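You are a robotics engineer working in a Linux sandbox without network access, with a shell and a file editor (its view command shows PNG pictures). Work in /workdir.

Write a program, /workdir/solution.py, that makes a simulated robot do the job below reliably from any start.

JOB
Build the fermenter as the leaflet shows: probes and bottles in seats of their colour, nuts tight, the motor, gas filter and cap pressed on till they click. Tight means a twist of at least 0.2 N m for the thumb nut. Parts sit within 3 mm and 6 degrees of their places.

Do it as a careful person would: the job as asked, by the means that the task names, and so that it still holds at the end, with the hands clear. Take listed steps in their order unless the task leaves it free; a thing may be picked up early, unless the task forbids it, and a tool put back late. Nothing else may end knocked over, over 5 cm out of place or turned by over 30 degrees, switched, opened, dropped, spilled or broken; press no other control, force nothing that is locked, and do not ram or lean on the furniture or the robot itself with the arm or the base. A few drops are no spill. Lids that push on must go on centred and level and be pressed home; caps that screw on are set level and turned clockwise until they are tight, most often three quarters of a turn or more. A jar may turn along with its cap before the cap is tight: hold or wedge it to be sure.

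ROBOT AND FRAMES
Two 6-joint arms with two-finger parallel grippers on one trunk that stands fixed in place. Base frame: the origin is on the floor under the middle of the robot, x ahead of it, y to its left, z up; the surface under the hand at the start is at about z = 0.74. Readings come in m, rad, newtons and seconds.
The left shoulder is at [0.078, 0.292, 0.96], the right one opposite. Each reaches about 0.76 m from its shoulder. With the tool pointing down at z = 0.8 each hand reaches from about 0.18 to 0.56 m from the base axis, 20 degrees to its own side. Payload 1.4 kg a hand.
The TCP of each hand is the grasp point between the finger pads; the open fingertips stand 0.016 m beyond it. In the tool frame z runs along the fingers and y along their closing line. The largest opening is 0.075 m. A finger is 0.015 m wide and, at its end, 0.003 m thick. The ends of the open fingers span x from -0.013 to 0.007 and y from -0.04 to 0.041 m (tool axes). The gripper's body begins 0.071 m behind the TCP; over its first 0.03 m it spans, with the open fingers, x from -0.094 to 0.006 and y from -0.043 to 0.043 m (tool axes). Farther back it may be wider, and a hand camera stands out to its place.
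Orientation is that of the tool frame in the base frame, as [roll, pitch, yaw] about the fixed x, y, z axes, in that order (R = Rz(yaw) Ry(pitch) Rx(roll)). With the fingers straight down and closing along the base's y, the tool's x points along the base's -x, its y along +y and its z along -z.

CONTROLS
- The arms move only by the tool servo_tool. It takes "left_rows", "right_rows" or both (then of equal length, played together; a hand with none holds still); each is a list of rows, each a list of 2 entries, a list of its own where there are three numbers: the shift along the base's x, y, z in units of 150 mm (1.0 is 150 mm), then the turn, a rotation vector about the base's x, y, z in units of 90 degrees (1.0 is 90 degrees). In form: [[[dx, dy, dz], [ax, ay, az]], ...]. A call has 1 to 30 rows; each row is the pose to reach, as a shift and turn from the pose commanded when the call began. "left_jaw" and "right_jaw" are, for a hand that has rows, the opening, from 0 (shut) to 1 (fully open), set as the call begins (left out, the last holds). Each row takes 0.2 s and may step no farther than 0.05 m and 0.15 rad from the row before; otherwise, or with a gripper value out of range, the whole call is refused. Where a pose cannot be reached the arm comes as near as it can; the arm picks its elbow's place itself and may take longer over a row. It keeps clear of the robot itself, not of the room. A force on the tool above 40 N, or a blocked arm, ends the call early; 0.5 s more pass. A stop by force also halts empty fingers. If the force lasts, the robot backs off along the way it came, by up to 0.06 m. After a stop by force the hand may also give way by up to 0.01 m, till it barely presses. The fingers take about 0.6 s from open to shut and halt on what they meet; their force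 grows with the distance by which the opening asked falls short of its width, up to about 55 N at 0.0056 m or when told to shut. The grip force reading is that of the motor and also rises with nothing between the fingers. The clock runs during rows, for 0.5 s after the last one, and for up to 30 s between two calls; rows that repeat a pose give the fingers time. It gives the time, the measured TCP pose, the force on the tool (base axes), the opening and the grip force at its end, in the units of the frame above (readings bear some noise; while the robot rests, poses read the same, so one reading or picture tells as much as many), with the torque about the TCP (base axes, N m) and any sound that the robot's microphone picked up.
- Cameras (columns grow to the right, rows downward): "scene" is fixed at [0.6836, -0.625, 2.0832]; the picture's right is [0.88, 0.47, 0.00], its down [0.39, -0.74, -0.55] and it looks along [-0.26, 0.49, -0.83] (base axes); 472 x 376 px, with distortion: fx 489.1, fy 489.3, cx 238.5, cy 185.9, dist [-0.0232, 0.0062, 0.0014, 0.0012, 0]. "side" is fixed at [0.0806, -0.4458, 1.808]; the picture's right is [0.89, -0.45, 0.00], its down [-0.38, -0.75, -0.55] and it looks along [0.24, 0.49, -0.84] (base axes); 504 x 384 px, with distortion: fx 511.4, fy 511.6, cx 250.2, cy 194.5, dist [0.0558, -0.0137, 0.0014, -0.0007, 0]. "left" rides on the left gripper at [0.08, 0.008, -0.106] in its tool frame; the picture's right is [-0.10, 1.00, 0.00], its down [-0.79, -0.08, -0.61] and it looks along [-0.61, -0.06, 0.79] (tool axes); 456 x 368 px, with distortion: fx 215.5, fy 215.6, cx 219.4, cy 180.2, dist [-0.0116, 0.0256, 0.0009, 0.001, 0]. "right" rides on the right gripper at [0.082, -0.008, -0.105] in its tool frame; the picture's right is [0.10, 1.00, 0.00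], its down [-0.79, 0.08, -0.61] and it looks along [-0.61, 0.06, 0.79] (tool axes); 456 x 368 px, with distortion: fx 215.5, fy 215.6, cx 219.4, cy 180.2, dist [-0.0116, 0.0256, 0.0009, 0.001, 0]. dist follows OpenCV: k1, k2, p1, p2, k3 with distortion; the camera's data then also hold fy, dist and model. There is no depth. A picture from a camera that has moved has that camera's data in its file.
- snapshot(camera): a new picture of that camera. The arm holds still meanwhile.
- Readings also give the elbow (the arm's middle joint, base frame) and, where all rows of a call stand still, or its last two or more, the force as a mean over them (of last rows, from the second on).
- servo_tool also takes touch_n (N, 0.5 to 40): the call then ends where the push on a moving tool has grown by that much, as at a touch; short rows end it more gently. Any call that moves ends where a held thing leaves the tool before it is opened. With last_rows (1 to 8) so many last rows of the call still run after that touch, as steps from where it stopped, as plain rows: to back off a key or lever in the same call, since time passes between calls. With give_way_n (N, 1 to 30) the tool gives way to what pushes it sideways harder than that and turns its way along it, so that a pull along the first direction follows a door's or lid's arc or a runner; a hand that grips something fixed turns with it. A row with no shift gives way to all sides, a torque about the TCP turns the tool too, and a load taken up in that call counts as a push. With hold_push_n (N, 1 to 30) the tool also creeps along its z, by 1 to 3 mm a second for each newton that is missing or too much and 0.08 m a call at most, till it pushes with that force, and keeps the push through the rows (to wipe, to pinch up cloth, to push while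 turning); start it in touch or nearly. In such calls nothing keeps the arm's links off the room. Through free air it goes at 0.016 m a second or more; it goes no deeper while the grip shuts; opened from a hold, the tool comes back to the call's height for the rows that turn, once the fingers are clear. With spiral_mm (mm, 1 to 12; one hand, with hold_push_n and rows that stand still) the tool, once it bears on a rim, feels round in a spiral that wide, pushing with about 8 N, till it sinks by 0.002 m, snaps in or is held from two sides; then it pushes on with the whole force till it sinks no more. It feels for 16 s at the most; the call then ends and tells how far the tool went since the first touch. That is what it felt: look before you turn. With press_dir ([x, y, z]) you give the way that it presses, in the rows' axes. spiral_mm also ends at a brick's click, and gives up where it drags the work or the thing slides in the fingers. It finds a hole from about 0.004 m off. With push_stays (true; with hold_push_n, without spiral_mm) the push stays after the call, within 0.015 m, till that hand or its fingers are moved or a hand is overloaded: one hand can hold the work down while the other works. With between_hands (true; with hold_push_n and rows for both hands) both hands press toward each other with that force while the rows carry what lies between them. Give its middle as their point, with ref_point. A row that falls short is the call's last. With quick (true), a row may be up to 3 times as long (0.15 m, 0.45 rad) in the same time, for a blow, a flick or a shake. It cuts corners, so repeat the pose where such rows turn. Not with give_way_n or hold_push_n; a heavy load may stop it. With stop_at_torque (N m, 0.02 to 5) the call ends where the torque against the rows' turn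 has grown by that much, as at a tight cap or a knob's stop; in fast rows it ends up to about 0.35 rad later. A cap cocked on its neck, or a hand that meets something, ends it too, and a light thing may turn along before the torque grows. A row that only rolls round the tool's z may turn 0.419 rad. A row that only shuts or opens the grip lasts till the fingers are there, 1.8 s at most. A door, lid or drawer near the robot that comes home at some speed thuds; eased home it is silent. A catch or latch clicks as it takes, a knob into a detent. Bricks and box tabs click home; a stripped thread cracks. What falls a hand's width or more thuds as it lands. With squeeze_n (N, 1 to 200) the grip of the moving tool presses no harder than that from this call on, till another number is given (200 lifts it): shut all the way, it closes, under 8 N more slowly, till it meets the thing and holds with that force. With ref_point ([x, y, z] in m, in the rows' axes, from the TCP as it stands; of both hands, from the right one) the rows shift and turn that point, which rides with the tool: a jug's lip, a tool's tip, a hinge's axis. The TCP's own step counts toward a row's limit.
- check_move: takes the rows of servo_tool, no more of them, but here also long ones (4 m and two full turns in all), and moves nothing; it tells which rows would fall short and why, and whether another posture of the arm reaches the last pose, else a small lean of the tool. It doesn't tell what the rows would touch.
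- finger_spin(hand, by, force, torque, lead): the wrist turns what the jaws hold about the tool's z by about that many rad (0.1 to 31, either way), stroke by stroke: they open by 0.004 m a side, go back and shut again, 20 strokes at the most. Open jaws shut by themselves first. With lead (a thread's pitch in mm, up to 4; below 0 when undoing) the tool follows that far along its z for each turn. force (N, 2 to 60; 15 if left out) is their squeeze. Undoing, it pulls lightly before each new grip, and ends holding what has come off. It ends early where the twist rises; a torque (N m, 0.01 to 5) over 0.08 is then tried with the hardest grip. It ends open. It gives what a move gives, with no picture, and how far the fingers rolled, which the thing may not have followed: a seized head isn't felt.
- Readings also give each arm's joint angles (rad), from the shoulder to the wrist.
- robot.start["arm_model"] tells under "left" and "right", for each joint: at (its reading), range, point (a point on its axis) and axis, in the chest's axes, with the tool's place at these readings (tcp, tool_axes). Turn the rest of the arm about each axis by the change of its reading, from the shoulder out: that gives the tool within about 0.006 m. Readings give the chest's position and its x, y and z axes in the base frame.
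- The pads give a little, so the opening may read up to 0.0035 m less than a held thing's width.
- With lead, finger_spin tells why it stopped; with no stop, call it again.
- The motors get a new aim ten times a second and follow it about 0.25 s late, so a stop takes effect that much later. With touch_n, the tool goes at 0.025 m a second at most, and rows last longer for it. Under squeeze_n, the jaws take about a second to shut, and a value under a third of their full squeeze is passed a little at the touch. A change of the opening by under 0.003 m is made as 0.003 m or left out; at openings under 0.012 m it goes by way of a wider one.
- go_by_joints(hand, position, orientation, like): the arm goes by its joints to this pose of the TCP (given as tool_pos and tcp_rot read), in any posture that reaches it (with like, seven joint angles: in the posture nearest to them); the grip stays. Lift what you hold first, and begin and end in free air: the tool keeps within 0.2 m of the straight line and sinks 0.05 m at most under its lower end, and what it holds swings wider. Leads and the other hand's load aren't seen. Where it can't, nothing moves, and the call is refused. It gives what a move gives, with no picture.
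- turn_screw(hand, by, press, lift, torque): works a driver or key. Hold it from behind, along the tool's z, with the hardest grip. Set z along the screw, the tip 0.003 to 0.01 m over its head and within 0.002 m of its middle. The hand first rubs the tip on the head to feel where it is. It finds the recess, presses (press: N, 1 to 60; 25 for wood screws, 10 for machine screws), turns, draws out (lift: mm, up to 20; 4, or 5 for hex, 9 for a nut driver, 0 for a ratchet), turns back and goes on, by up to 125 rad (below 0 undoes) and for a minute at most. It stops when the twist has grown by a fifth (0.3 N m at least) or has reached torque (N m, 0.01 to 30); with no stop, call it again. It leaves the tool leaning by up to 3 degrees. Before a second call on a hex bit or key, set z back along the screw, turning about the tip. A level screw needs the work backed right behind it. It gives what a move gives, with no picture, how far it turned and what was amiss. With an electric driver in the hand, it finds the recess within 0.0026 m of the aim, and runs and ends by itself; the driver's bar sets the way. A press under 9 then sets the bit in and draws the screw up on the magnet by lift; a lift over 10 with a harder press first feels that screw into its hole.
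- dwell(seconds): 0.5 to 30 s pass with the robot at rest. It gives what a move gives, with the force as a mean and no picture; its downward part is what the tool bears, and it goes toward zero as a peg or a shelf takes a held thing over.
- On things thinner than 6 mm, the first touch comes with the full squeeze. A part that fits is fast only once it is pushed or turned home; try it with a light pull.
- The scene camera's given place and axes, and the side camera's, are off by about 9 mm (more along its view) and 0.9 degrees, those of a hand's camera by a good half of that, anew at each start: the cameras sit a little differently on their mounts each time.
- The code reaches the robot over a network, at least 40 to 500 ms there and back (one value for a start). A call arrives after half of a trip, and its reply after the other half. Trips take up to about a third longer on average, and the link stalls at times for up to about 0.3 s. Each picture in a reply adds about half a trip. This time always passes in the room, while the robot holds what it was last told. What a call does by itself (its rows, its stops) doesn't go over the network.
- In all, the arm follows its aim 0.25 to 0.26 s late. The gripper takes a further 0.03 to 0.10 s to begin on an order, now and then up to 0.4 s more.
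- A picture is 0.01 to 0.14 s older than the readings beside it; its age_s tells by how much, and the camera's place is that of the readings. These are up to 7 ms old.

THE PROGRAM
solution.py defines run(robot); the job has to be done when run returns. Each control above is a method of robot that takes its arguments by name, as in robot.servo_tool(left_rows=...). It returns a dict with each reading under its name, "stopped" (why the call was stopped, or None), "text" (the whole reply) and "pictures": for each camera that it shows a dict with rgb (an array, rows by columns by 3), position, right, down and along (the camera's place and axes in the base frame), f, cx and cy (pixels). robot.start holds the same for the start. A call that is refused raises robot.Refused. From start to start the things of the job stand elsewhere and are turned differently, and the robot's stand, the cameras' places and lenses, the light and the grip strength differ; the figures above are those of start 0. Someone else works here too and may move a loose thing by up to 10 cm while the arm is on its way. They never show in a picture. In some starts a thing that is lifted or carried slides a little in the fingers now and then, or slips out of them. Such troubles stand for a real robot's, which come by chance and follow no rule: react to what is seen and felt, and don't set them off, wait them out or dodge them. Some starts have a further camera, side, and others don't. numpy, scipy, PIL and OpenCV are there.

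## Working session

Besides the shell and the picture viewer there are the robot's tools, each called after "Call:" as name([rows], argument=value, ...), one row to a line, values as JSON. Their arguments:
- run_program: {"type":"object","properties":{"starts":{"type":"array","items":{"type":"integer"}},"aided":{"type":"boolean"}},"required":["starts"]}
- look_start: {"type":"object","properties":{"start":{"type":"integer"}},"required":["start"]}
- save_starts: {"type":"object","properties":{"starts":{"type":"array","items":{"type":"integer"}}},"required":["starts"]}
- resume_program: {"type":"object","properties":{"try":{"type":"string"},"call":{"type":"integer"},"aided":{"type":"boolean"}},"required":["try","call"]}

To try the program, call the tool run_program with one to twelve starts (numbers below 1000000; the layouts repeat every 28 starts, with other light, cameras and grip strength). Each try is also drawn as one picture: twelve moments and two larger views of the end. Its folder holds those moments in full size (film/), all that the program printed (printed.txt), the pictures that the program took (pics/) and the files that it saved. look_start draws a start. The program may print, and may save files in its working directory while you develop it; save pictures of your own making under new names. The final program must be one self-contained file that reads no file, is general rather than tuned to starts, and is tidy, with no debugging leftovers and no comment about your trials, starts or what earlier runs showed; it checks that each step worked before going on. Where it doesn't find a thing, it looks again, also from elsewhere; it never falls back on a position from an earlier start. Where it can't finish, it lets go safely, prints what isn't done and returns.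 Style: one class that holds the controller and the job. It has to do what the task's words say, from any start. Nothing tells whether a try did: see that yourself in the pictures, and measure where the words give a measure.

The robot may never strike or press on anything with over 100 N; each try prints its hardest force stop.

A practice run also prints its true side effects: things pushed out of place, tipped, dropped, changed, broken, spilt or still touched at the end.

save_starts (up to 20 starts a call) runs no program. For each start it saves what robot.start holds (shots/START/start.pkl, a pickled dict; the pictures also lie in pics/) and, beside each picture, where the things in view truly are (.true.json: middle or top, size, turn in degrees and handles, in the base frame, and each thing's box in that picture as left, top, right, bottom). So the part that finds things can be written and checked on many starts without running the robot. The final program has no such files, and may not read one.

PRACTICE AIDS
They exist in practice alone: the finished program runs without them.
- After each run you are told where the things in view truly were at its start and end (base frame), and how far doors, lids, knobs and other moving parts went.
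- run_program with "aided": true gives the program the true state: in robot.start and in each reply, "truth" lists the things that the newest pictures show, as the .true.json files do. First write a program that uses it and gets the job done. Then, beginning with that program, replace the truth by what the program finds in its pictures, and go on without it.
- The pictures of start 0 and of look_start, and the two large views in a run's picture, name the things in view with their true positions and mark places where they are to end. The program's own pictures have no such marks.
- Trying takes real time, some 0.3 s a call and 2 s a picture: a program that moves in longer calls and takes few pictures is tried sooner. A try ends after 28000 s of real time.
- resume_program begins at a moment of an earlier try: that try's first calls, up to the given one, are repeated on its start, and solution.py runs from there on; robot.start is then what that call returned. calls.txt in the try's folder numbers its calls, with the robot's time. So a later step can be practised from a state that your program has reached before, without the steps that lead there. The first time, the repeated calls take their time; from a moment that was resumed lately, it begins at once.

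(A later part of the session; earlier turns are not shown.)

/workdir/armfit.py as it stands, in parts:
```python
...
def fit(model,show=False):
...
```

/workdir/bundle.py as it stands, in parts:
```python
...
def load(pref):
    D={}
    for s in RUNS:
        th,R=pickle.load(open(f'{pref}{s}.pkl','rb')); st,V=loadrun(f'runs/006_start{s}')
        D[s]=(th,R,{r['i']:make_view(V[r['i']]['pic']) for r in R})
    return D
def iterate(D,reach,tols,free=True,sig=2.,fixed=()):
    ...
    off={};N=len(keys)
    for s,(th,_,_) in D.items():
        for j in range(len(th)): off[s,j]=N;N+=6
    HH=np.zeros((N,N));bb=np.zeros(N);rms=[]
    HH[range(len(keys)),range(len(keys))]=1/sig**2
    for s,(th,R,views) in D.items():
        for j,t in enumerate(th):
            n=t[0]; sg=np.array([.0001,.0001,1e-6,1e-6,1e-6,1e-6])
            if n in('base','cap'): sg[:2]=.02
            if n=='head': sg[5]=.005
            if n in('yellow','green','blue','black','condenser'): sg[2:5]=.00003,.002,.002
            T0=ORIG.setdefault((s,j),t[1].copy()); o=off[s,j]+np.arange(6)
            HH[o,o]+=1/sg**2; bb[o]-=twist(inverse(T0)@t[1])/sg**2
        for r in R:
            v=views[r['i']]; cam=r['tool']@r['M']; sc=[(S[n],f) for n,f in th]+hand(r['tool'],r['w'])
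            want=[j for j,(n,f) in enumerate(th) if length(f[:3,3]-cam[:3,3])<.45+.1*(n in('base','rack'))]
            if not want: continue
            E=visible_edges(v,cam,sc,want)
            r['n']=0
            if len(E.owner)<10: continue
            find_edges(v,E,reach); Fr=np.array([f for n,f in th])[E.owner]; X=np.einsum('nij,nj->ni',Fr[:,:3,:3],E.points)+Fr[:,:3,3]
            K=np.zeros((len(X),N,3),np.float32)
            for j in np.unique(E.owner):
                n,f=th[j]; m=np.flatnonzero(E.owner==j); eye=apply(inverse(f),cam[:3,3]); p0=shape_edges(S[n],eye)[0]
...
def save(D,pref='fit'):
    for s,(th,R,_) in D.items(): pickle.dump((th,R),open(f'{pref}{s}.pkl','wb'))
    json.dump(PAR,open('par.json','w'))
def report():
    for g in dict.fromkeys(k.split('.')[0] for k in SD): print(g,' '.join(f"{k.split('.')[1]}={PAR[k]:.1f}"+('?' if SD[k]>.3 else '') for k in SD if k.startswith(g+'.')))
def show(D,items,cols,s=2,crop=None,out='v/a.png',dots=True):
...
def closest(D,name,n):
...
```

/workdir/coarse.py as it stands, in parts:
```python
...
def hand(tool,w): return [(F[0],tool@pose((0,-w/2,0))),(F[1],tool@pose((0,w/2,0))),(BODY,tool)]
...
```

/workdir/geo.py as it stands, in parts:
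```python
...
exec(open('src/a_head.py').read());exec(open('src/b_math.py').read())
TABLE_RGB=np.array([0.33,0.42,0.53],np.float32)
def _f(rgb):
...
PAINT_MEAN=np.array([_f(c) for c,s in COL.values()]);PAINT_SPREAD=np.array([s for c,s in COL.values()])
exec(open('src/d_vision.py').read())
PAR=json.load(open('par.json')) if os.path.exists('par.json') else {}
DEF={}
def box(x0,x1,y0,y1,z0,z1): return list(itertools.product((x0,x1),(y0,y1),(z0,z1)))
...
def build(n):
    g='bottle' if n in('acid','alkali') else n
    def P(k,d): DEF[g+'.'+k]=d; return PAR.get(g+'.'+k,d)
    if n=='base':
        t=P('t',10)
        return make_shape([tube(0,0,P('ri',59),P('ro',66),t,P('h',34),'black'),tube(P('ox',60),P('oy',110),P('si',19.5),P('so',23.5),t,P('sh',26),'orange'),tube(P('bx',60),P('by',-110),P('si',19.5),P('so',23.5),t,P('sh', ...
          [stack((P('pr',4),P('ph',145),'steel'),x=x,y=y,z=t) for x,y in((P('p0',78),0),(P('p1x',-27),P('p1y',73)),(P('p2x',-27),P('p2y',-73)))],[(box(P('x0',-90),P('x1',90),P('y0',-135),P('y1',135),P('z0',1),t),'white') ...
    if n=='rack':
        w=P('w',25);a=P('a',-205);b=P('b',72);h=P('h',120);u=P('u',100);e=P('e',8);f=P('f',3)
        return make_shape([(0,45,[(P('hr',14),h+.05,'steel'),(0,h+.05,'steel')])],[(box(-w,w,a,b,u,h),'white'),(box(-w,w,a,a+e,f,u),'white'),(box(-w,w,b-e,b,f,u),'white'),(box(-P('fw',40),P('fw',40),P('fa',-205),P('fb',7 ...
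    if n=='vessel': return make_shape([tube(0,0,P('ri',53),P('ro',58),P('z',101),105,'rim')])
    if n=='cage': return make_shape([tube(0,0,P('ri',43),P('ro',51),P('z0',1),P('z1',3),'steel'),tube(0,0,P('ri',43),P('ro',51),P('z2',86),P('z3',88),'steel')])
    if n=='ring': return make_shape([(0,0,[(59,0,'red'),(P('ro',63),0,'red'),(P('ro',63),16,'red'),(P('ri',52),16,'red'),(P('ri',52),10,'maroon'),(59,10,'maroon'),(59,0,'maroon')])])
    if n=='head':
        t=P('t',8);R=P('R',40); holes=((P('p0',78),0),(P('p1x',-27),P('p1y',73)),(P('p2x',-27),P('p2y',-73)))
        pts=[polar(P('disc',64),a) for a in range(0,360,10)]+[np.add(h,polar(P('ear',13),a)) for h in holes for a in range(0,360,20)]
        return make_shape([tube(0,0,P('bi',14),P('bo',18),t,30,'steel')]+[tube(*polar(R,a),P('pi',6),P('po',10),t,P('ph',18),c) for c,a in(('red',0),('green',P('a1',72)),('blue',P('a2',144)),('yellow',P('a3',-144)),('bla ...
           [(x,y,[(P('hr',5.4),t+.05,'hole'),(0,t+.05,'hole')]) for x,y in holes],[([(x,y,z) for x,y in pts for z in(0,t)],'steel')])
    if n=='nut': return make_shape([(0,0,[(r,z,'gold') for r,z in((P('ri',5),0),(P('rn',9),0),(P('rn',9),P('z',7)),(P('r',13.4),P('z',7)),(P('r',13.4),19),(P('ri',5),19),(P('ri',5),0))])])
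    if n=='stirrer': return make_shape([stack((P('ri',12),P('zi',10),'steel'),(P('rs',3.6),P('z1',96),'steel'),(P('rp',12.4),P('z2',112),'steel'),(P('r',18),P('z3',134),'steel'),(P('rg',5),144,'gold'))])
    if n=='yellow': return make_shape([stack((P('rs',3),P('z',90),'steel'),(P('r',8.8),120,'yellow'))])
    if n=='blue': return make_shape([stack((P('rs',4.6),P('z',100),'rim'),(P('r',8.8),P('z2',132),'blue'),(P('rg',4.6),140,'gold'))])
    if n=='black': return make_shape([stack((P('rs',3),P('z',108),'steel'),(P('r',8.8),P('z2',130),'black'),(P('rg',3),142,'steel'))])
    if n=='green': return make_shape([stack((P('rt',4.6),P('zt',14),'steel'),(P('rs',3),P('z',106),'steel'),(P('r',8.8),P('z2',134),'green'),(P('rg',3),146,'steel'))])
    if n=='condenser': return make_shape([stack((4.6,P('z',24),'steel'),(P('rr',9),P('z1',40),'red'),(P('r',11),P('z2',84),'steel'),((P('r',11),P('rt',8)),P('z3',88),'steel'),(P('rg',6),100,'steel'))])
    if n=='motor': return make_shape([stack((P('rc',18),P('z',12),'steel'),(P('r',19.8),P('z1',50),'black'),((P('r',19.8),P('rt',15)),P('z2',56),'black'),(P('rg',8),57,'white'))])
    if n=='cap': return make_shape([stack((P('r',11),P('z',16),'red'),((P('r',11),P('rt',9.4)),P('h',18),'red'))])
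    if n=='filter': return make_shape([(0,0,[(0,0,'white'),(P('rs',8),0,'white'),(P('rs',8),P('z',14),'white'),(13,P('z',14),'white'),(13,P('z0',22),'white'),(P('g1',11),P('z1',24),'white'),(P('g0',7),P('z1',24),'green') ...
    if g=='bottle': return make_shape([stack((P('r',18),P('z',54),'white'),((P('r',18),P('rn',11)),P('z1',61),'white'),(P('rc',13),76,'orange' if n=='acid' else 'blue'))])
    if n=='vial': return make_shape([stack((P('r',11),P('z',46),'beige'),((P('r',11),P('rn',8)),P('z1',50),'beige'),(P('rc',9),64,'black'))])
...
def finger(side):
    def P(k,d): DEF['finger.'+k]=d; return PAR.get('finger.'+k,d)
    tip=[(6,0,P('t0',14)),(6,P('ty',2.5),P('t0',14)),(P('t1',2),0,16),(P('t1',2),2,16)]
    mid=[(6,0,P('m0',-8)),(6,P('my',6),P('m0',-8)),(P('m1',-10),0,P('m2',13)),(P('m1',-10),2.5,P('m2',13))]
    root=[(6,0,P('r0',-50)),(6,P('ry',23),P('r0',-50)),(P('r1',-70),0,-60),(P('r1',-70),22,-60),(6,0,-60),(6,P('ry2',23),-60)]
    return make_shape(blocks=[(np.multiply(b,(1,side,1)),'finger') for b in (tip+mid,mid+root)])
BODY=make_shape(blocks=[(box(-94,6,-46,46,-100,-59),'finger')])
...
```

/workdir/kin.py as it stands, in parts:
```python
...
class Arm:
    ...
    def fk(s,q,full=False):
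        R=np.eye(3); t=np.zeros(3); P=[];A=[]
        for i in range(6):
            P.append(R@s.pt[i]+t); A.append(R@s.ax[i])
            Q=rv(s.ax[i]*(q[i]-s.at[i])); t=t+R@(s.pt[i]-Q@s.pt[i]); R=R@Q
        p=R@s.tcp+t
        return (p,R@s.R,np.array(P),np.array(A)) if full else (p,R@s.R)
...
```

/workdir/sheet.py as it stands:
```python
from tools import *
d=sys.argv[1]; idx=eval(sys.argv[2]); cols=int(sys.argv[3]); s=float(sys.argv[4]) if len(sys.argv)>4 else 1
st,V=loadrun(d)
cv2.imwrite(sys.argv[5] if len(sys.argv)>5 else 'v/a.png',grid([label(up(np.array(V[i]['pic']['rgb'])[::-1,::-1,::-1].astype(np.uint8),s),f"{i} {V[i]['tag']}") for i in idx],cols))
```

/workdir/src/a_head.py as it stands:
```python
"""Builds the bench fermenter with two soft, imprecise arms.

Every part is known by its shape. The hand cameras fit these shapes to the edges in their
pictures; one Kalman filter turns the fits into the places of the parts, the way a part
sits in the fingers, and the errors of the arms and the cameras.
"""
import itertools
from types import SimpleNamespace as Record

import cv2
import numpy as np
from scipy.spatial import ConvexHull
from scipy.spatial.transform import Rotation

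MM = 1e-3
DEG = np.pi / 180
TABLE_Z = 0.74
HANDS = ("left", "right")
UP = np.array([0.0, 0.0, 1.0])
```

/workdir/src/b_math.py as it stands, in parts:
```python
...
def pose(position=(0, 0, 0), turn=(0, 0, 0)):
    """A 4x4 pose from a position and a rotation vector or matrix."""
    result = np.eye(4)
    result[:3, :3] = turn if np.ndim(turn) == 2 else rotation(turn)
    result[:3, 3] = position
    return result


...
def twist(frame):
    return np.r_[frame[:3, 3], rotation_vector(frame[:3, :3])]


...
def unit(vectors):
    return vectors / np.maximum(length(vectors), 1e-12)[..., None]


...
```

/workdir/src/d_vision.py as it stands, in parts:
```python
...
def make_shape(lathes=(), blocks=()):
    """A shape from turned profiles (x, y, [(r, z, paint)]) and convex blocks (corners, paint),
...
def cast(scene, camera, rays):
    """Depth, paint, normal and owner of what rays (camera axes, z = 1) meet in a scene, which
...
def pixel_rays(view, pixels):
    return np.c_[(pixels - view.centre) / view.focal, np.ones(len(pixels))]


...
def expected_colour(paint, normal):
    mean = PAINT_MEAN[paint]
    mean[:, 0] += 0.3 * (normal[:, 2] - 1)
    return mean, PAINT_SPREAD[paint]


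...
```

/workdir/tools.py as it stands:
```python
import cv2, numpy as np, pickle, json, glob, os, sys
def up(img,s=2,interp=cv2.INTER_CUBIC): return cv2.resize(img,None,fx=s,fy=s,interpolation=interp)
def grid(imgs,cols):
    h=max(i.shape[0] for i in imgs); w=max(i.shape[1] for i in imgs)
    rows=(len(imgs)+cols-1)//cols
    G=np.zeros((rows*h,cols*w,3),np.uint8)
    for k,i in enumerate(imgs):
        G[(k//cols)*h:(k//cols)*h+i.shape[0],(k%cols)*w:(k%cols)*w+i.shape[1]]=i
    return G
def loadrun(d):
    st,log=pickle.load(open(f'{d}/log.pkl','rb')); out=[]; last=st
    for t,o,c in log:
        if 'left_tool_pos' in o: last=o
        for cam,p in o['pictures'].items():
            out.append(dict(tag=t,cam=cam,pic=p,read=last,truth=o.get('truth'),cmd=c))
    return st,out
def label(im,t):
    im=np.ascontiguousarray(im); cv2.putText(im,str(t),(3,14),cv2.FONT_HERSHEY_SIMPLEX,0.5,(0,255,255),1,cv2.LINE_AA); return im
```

Call:
run_program(starts=[27], aided=true)

```text
start 27: the program ran to its end; ended at 54 s after 160 calls; force stops 0; side effects: none; picture: runs/011_start27/film.png
truly, at the start (base frame, m): culture vessel middle [0.474, 0.375, 0.792], turned 167.0 degrees; baffle cage middle [0.458, 0.646, 0.784], turned 73.0 degrees; sealing ring middle [0.285, 0.407, 0.748], turned -105.0 degrees; fermenter head middle [0.244, 0.606, 0.755], turned 104.0 degrees; stirrer middle [0.499, -0.052, 0.812], turned -142.0 degrees; blue acidity probe middle [0.431, -0.188, 0.83], turned -90.0 degrees; yellow temperature probe middle [0.431, -0.098, 0.83], turned -90.0 degrees; black sampling tube middle [0.431, -0.278, 0.823], turned -90.0 degrees; green gas tube middle [0.431, -0.143, 0.827], turned -90.0 degrees; red condenser middle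 [0.431, -0.233, 0.886], turned -90.0 degrees; acid bottle middle [0.3, -0.106, 0.778], turned -97.0 degrees; alkali bottle middle [0.226, -0.327, 0.778], turned 76.0 degrees; inoculum vial middle [0.323, -0.277, 0.772], turned -83.0 degrees; thumb nut middle [0.334, -0.048, 0.749], turned 143.0 degrees; thumb nut middle [0.176, 0.092, 0.749], turned -102.0 degrees; thumb nut middle [0.235, -0.091, 0.749], turned 170.0 degrees
truly, at the end (base frame, m): culture vessel middle [0.474, 0.375, 0.792], turned 167.0 degrees; baffle cage middle [0.458, 0.646, 0.784], turned 73.0 degrees; sealing ring middle [0.285, 0.407, 0.748], turned -105.0 degrees; fermenter head middle [0.244, 0.606, 0.755], turned 104.0 degrees; stirrer middle [0.499, -0.052, 0.812], turned -142.0 degrees; blue acidity probe middle [0.431, -0.188, 0.83], turned -90.0 degrees; yellow temperature probe middle [0.431, -0.098, 0.83], turned -90.0 degrees; black sampling tube middle [0.431, -0.278, 0.823], turned -90.0 degrees; green gas tube middle [0.431, -0.143, 0.827], turned -90.0 degrees; red condenser middle [0.431, -0.233, 0.886], turned -90.0 degrees; acid bottle middle [0.3, -0.106, 0.778], turned -97.0 degrees; alkali bottle middle [0.226, -0.327, 0.778], turned 76.0 degrees; inoculum vial middle [0.323, -0.277, 0.772], turned -83.0 degrees; thumb nut middle [0.334, -0.048, 0.749], turned 143.0 degrees; thumb nut middle [0.176, 0.092, 0.749], turned -102.0 degrees; thumb nut middle [0.235, -0.091, 0.749], turned 170.0 degrees
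0.09 0.76 -90 0 0.22 left hand would fall short: row 2 (row 2: the arm would meet the robot's body; short by 0.008 m and 0.0 rad; no clear posture reaches the last pose from here; it does wit
0.09 0.76 0 -20 0.15 left hand would fall short: row 2 (row 2: the arm would meet the robot's body; short by 0.009 m and 0.0 rad; no clear posture reaches the last pose from here; it does wit
0.09 0.76 -150 15 0.25 left hand would fall short: row 1, 2 (row 1: the arm would meet the robot's body; short by 0.029 m and 0.07 rad; no clear posture reaches the last pose from here; it does
0.09 0.76 -150 0 0.27 left hand would fall short: row 1, 2 (row 1: the arm would meet the robot's body; short by 0.025 m and 0.052 rad; no clear posture reaches the last pose from here; it doe
0.09 0.8 -90 0 0.22 left hand would fall short: row 2 (row 2: the arm would meet the robot's body; short by 0.008 m and 0.0 rad; no clear posture reaches the last pose from here; it does wit
0.09 0.83 -90 0 0.21 left hand would fall short: row 2 (row 2: the arm would meet the robot's body; short by 0.006 m and 0.0 rad; no clear posture reaches the last pose from here; it does wit
0.09 0.86 -90 0 0.2 left hand would fall short: row 2 (row 2: the arm would meet the robot's body; short by 0.008 m and 0.0 rad; no clear posture reaches the last pose from here; it does wit
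0.09 0.88 -90 0 0.09 
0.09 0.9 -90 0 0.09 
0.3 0.76 0 0 0.2 left hand would fall short: row 2 (row 2: the arm would meet the robot's body; short by 0.006 m and 0.0 rad; no clear posture reaches the last pose from here; it does wit
0.55 0.76 90 0 0.09 
0.62 0.76 90 0 0.09
```

```bash
cd /workdir; python sheet.py runs/011_start27 "[0,1,2]" 3 1.4
```

```text
(no output)
```

View /workdir/v/a.png

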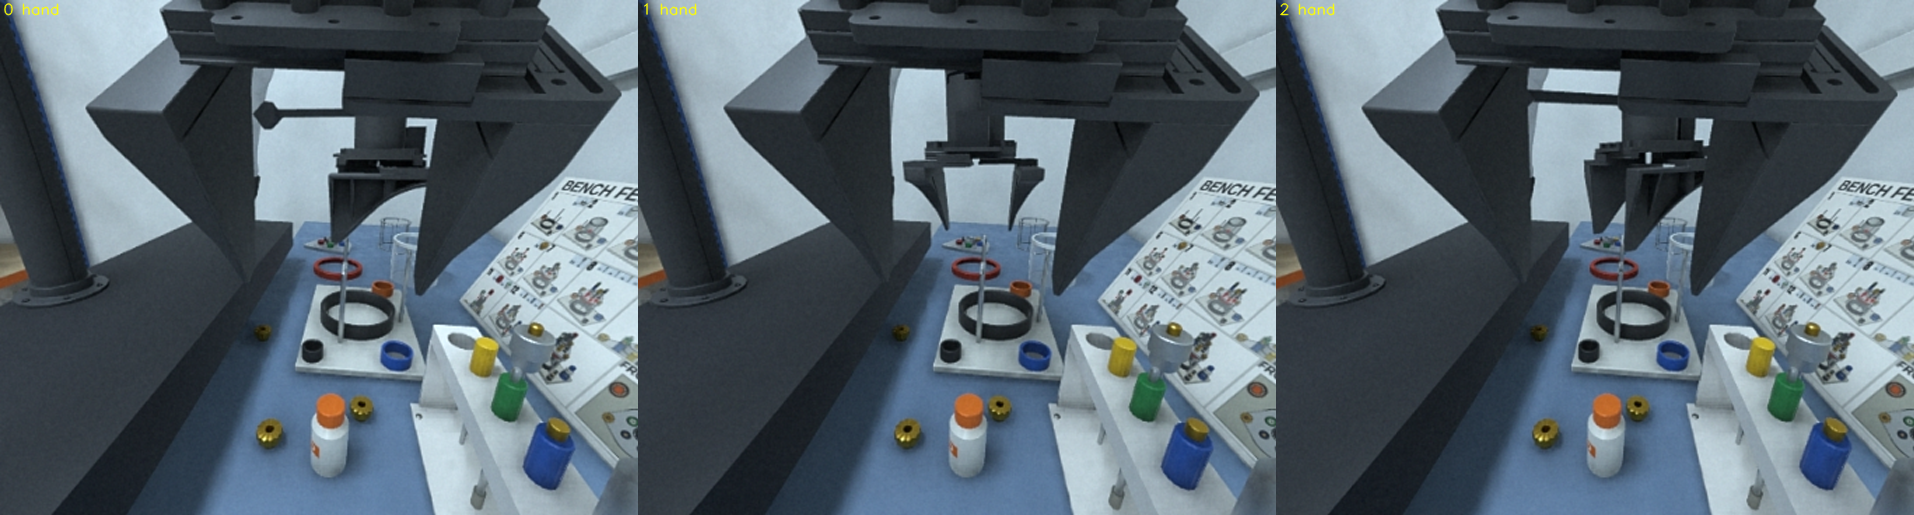

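```bash
cd /workdir; cat > t.py <<'E'
from bundle import *
D=load('fit'); th,R,V=D[27]; Rr={r['i']:r for r in R}
def ray(i,u,v):
    cam=Rr[i]['tool']@Rr[i]['M']; return cam[:3,3],unit(cam[:3,:3]@pixel_rays(V[i],np.array([[455.-u,367.-v]]))[0])
def onz(i,u,v,z): c,d=ray(i,u,v); return (c+d*(z-c[2])/d[2])*1000
def tri(*l):
    A=np.zeros((3,3));b=np.zeros(3)
    for a in l: c,d=ray(*a); M=np.eye(3)-np.outer(d,d);A+=M;b+=M@c
    return np.linalg.solve(A,b)*1000
print('cap',onz(66,185,298,.757),onz(58,360,322,.755))
print('BL',tri((27,75,326),(35,183,306),(41,11,275)),'BR',tri((62,315,321),(70,129,351)),'TL',tri((41,88,120),(35,195,129)),'TR',tri((41,291,134),(35,408,111)))
S={n:build(n) for n,_ in th}; acc={}
for s,(th,R,views) in D.items():
    for r in R[::2]:
        v=views[r['i']]; px=np.mgrid[0:456:2,0:368:2].reshape(2,-1).T; d,p,n,o=cast([(S[m],f) for m,f in th]+hand(r['tool'],r['w']),r['tool']@r['M'],pixel_rays(v,px))
        cls=(p*2+(n[:,2]>.5)).reshape(228,184).astype(np.uint8); ok=(cv2.dilate(cls,np.ones((3,3)))==cv2.erode(cls,np.ones((3,3)))).ravel()&(d<.4)
        for c in np.unique(cls.ravel()[ok]):
            col=v.colour[px[:,1],px[:,0]][ok&(cls.ravel()==c)]; acc.setdefault(c,[]).append(col[np.random.permutation(len(col))[:60]])
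for c in sorted(acc):
    a=np.vstack(acc[c]); lo,m,hi=np.percentile(a,[10,50,90],0); print(list(PAINT)[c//2],'side top'.split()[c%2],len(a),m,(hi-lo)/2.56)
import collections
print(collections.Counter(tuple([t for t in json.load(open(f'shots/{s}/pics/000_scene.true.json'))+json.load(open(f'shots/{s}/pics/000_side.true.json')) if 'yellow' in t['name']][0]['centre'][:2]) for s in range(28)))
E
python t.py
```

```text
cap [ 270.53 -199.94  757.  ] [ 269.85 -198.21  755.  ]
BL [547.91 266.05 747.88] BR [ 541.64 -126.43  800.64] TL [ 698.02  277.85 1004.64] TR [ 822.36 -135.26 1015.04]
table top 5580 [-0.76 -0.19  0.33] [0.15 0.04 0.08]
white side 2594 [-0.64 -0.07  0.09] [0.26 0.01 0.02]
white top 4063 [-0.37 -0.06  0.06] [0.19 0.01 0.02]
black side 3526 [-1.81 -0.06  0.07] [0.19 0.03 0.06]
black top 2035 [-1.54 -0.07  0.1 ] [0.19 0.02 0.02]
finger side 5580 [-1.55 -0.07  0.1 ] [0.59 0.02 0.03]
finger top 5107 [-1.43 -0.07  0.1 ] [0.27 0.02 0.02]
red side 1296 [-1.66  0.81 -0.44] [0.23 0.14 0.1 ]
red top 2075 [-1.01  0.85 -0.52] [0.14 0.08 0.06]
orange side 1258 [-1.26  0.65 -0.67] [0.2  0.08 0.13]
orange top 774 [-0.82  0.71 -0.8 ] [0.11 0.02 0.05]
blue side 2128 [-1.35 -0.28  0.81] [0.26 0.06 0.15]
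blue top 744 [-1.06 -0.32  0.89] [0.13 0.03 0.06]
green side 1342 [-1.38 -0.7  -0.12] [0.22 0.13 0.04]
green top 839 [-1.25 -0.78 -0.11] [0.11 0.07 0.03]
yellow side 1267 [-0.97  0.17 -0.88] [0.27 0.02 0.13]
yellow top 886 [-0.76  0.17 -0.92] [0.1  0.02 0.08]
gold side 931 [-1.52  0.12 -0.69] [0.27 0.08 0.14]
gold top 1208 [-0.99  0.2  -0.79] [0.29 0.03 0.06]
steel side 4383 [-0.88 -0.09  0.12] [0.24 0.04 0.08]
steel top 3504 [-0.6  -0.08  0.1 ] [0.24 0.02 0.03]
beige side 599 [-1.04 -0.01 -0.13] [0.41 0.04 0.12]
rim side 1592 [-0.58 -0.12  0.14] [0.18 0.02 0.02]
rim top 264 [-0.19 -0.1   0.11] [0.06 0.   0.01]
maroon side 254 [-2.11  0.92 -0.54] [0.34 0.13 0.1 ]
hole top 384 [-1.71 -0.17  0.29] [0.4  0.03 0.05]Traceback (most recent call last):
  File "/workdir/t.py", line 22, in <module>
    print(collections.Counter(tuple([t for t in json.load(open(f'shots/{s}/pics/000_scene.true.json'))+json.load(open(f'shots/{s}/pics/000_side.true.json')) if 'yellow' in t['name']][0]['centre'][:2]) for s in range(28)))
          ~~~~~~~~~~~~~~~~~~~^^^^^^^^^^^^^^^^^^^^^^^^^^^^^^^^^^^^^^^^^^^^^^^^^^^^^^^^^^^^^^^^^^^^^^^^^^^^^^^^^^^^^^^^^^^^^^^^^^^^^^^^^^^^^^^^^^^^^^^^^^^^^^^^^^^^^^^^^^^^^^^^^^^^^^^^^^^^^^^^^^^^^^^^^^^^^^^^^^^^^^^^^^^^^^^
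    self.update(iterable, **kwds)
    ~~~~~~~~~~~^^^^^^^^^^^^^^^^^^
    _count_elements(self, iterable)
    ~~~~~~~~~~~~~~~^^^^^^^^^^^^^^^^
  File "/workdir/t.py", line 22, in <genexpr>
    print(collections.Counter(tuple([t for t in json.load(open(f'shots/{s}/pics/000_scene.true.json'))+json.load(open(f'shots/{s}/pics/000_side.true.json')) if 'yellow' in t['name']][0]['centre'][:2]) for s in range(28)))
                                                ~~~~~~~~~~~~~~~~~~~~~~~~~~~~~~~~~~~~~~~~~~~~~~~~~~~~~~^~~~~~~~~~~~~~~~~~~~~~~~~~~~~~~~~~~~~~~~~~~~~~~~~~~~~~
TypeError: unsupported operand type(s) for +: 'dict' and 'dict'
```

```bash
cd /workdir; cat > src/c_paints.py <<'E'


# ---------------------------------------------------------------- paints

# Colours are (log brightness, red against green, blue against yellow), in pictures scaled so that
# the table shows TABLE_RGB. For each paint: its colour facing up, facing sideways, and the spread.
TABLE_RGB = np.array([0.33, 0.42, 0.53], np.float32)
PAINTS = {
    "unknown": ((-0.7, -0.07, 0.1), (-0.7, -0.07, 0.1), (0.7, 0.15, 0.25)),
    "table": ((-0.8, -0.19, 0.33), (-0.8, -0.19, 0.33), (0.3, 0.05, 0.08)),
    "paper": ((-0.5, -0.06, 0.06), (-0.6, -0.06, 0.06), (0.35, 0.05, 0.09)),
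    "white": ((-0.37, -0.06, 0.06), (-0.64, -0.07, 0.09), (0.28, 0.05, 0.08)),
    "glass": ((-0.25, -0.1, 0.11), (-0.58, -0.12, 0.14), (0.22, 0.05, 0.08)),
    "steel": ((-0.6, -0.08, 0.1), (-0.9, -0.09, 0.13), (0.38, 0.05, 0.09)),
    "black": ((-1.54, -0.07, 0.1), (-1.8, -0.06, 0.08), (0.3, 0.07, 0.11)),
    "robot": ((-1.45, -0.07, 0.1), (-1.7, -0.07, 0.1), (0.35, 0.07, 0.1)),
    "hole": ((-1.6, -0.13, 0.2), (-1.6, -0.13, 0.2), (0.5, 0.12, 0.2)),
    "red": ((-1.0, 0.85, -0.52), (-1.5, 0.81, -0.46), (0.35, 0.22, 0.18)),
    "maroon": ((-1.9, 0.6, -0.35), (-2.0, 0.6, -0.35), (0.5, 0.45, 0.3)),
    "orange": ((-0.82, 0.71, -0.8), (-1.2, 0.65, -0.69), (0.3, 0.14, 0.18)),
    "yellow": ((-0.76, 0.17, -0.92), (-0.97, 0.17, -0.88), (0.3, 0.09, 0.2)),
    "gold": ((-0.95, 0.2, -0.79), (-1.45, 0.12, -0.65), (0.42, 0.11, 0.22)),
    "beige": ((-0.6, 0.02, -0.2), (-0.95, 0.0, -0.15), (0.35, 0.06, 0.11)),
    "green": ((-1.2, -0.75, -0.11), (-1.38, -0.7, -0.12), (0.3, 0.17, 0.13)),
    "blue": ((-1.06, -0.32, 0.89), (-1.35, -0.28, 0.81), (0.3, 0.1, 0.16)),
}
PAINT = {name: number for number, name in enumerate(PAINTS)}
PAINT_TOP, PAINT_SIDE, PAINT_SPREAD = np.array(list(PAINTS.values()), np.float32).transpose(1, 0, 2)
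E
python - <<'E'
s=open('geo.py').read()
a=s.index("TABLE_RGB="); b=s.index("exec(open('src/d_vision")
s=s[:a]+"exec(open('src/c_paints.py').read())\n"+s[b:]
s=s.replace("'rim'","'glass'").replace("'finger')","'robot')")
s=s.replace("    if n=='vessel'","""    if n=='leaflet': return make_shape(blocks=[([(x,y,z) for y in(-P('w',212),P('w',212)) for x,z in((0,P('z0',3)),(P('x',160),P('z',265)),(P('x',160)+2,P('z',265)-1.2),(2,P('z0',3)-1.2))],'paper')])
    if n=='slab': return make_shape(blocks=[(box(P('x0',-85),P('x1',158),-P('w',450),P('w',450),P('z0',45),P('z1',105)),'robot')])
    if n=='vessel'""")
open('geo.py','w').write(s)
s=open('src/d_vision.py').read()
s=s.replace("""    mean = PAINT_MEAN[paint]
    mean[:, 0] += 0.3 * (normal[:, 2] - 1)
    return mean, PAINT_SPREAD[paint]""","""    return PAINT_SIDE[paint] + (PAINT_TOP[paint] - PAINT_SIDE[paint]) * normal[:, 2:], PAINT_SPREAD[paint]""")
open('src/d_vision.py','w').write(s)
s=open('bundle.py').read().replace("('base','cap')","('base','cap','leaflet')").replace("n in('base','rack'))]","n in('base','rack','leaflet','slab'))]")
open('bundle.py','w').write(s)
E
cat > t.py <<'E'
from bundle import *
import collections
def tr(s):
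    o=[]
    for c in('scene','side'):
        d=json.load(open(f'shots/{s}/pics/000_{c}.true.json')); o+=[x for v in d.values() if isinstance(v,list) for x in v if isinstance(x,dict)]
    return o
c={}
for s in range(28): c.setdefault(tuple((np.array([t for t in tr(s) if 'yellow' in t['name']][0]['centre'][:2])+[-.1,.248]).round(2).tolist()),[]).append(s)
print(sorted(c.items()))
D=load('fit'); D={27:D[27]}; th=D[27][0]
th+=[['cap',pose((.27,-.199,.74))],['leaflet',pose((.563,.057,.74))],['slab',pose((0,0,.74))]]
for n in('cap','leaflet','slab'): build(n)
[build(n) for n,_ in th]; fixed=[k for k in DEF if k.split('.')[0] not in('cap','leaflet','slab')]
for reach,tols in [(14,(8,)),(12,(7,)),(10,(6,)),(8,(4,)),(6,(3,)),(5,(2,2)),(4,(2,1.5)),(3,(1.5,1.2))]: iterate(D,reach,tols,fixed=fixed,sig=5)
report(); print([(n,f[:3,3]*1000) for n,f in th[-3:]]); save(D)
show(D,[(27,24),(27,25),(27,27),(27,41),(27,60),(27,66)],3,s=1.3)
E
python t.py
```

```text
[((0.33, 0.0), [15, 19]), ((0.33, 0.05), [5, 6]), ((0.33, 0.1), [8, 14]), ((0.33, 0.15), [27]), ((0.33, 0.2), [18]), ((0.38, 0.05), [3, 10, 23, 25]), ((0.38, 0.1), [4, 9, 13, 20, 22]), ((0.38, 0.15), [1, 26]), ((0.38, 0.2), [0, 12]), ((0.43, 0.0), [11]), ((0.43, 0.05), [2, 21, 24]), ((0.43, 0.1), [17]), ((0.43, 0.15), [16]), ((0.43, 0.2), [7])]
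14 [2.01 0.82]
12 [1.73 0.82]
10 [1.51 0.82]
8 [1.17 0.79]
6 [0.95 0.78]
5 [0.69 0.75]
4 [0.57 0.72]
3 [0.49 0.7 ]
cap r=11.8 z=17.2 rt=11.9 h=17.1
leaflet w=213.8 z0=10.6 x=139.6? z=264.4
slab x0=-81.3? x1=162.7 w=433.6? z0=54.6 z1=118.5
[('cap', array([ 270.77, -198.65,  740.  ])), ('leaflet', array([562.09,  62.93, 740.  ])), ('slab', array([  0.,  -0., 740.]))]
```

View /workdir/v/a.png

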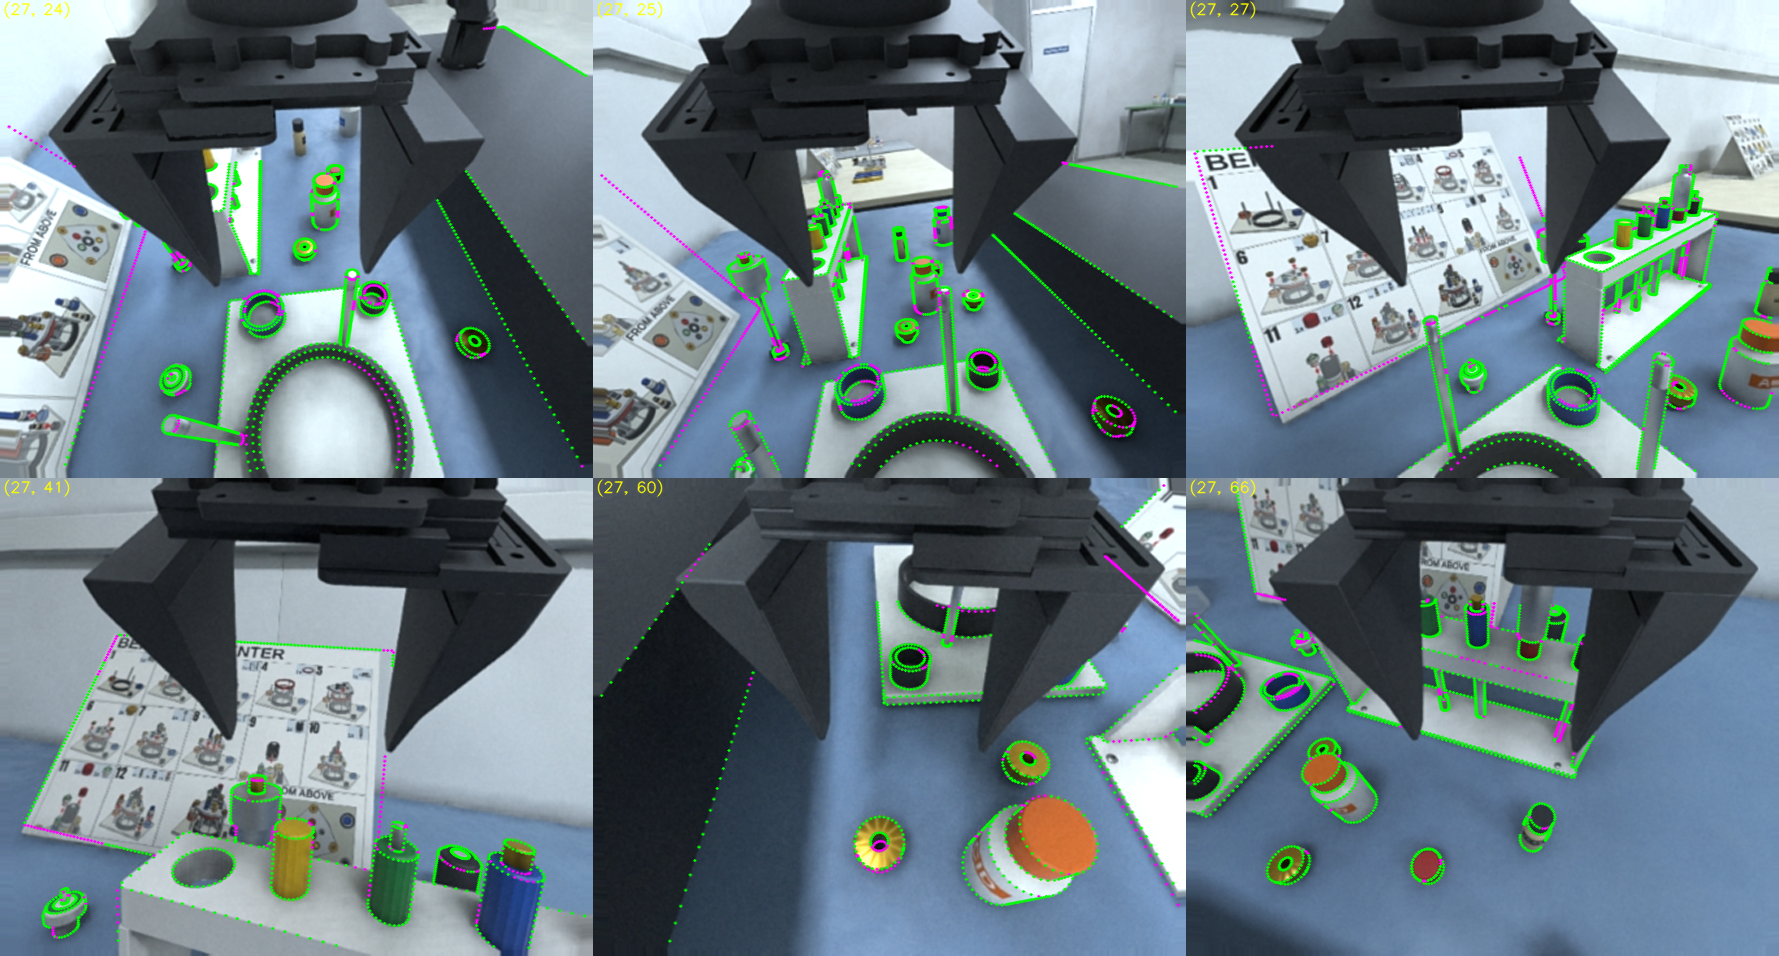

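```bash
cd /workdir; sed -i "s/if n=='head': sg\[5\]=.005/if n=='head': sg[5]=.005\n            if n=='leaflet': sg[5]=.1/" bundle.py; cat > t.py <<'E'
from bundle import *
D=load('fit'); D={27:D[27]}; th=D[27][0]
th[-2][1]=pose((.572,.066,.74),(0,0,.12)); PAR['leaflet.z0']=3
[build(n) for n,_ in th]; fixed=[k for k in DEF if k.split('.')[0] not in('cap','leaflet','slab')]
for reach,tols in [(12,(7,)),(10,(6,)),(8,(4,)),(6,(3,)),(5,(2,2)),(4,(2,1.5)),(3,(1.5,1.2))]: iterate(D,reach,tols,fixed=fixed,sig=5)
report(); print([(n,twist(f)*1000) for n,f in th[-3:]]); save(D)
D=load('fit'); it=[]
for n in ('acid','vial','condenser','black'): it+=closest(D,n,9)[::3]
show(D,it,6,crop=300,out='v/b.png')
show(D,[(27,25),(27,27),(27,41)],3,s=1.3)
cv2.imwrite('v/a.png',grid([cv2.imread('v/a.png'),cv2.imread('v/b.png')],1))
E
python t.py; cat > t2.py <<'E'
from armfit import *
for d in data:
    p,Rm,P,Ax=d.A.fk(d.q,True); c=p+Rm@[-.044,0,-.12]; d.C['s']=(d.J*np.cross(Ax,c-P)[:,2],.05,0)
fit('omws','sm')
E
python t2.py
```

```text
12 [1.61 0.83]
10 [1.27 0.84]
8 [0.93 0.82]
6 [0.75 0.81]
5 [0.57 0.79]
4 [0.49 0.77]
3 [0.43 0.75]
cap r=11.8 z=17.2 rt=11.9 h=17.2
leaflet w=210.1 z0=5.5 x=150.6 z=265.5
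slab x0=-80.8? x1=162.8 w=433.1? z0=54.8 z1=118.6
[('cap', array([ 270.85, -198.72,  740.  ,    0.  ,   -0.  ,   -0.  ])), ('leaflet', array([573.36,  60.04, 740.  ,  -0.  ,  -0.  ,  99.57])), ('slab', array([  0.,  -0., 740.,  -0.,  -0.,  -0.]))]
omws chi 3.36 std [0.4  0.61 0.37 1.98 1.87 2.67]
  m (20, 'left') [ 0.1 -0.2 -0.9  0.4 -0.6  0.1]
  m (20, 'right') [ 1.8 -0.2  0.9  1.5 -0.   0.1]
  m (27, 'left') [ 0.5  0.1 -0.5  0.2 -0.5  0.1]
  m (27, 'right') [ 0.9 -0.5  0.9  1.1  0.4  0.1]
  m (35, 'left') [ 0.9  0.1 -0.5  0.1 -0.5  0. ]
  m (35, 'right') [ 0.9 -0.5  0.8  1.3  0.5  0.1]
  s None [   0.   -27.6    3.6  -82.4 -137.6    0.7]
```

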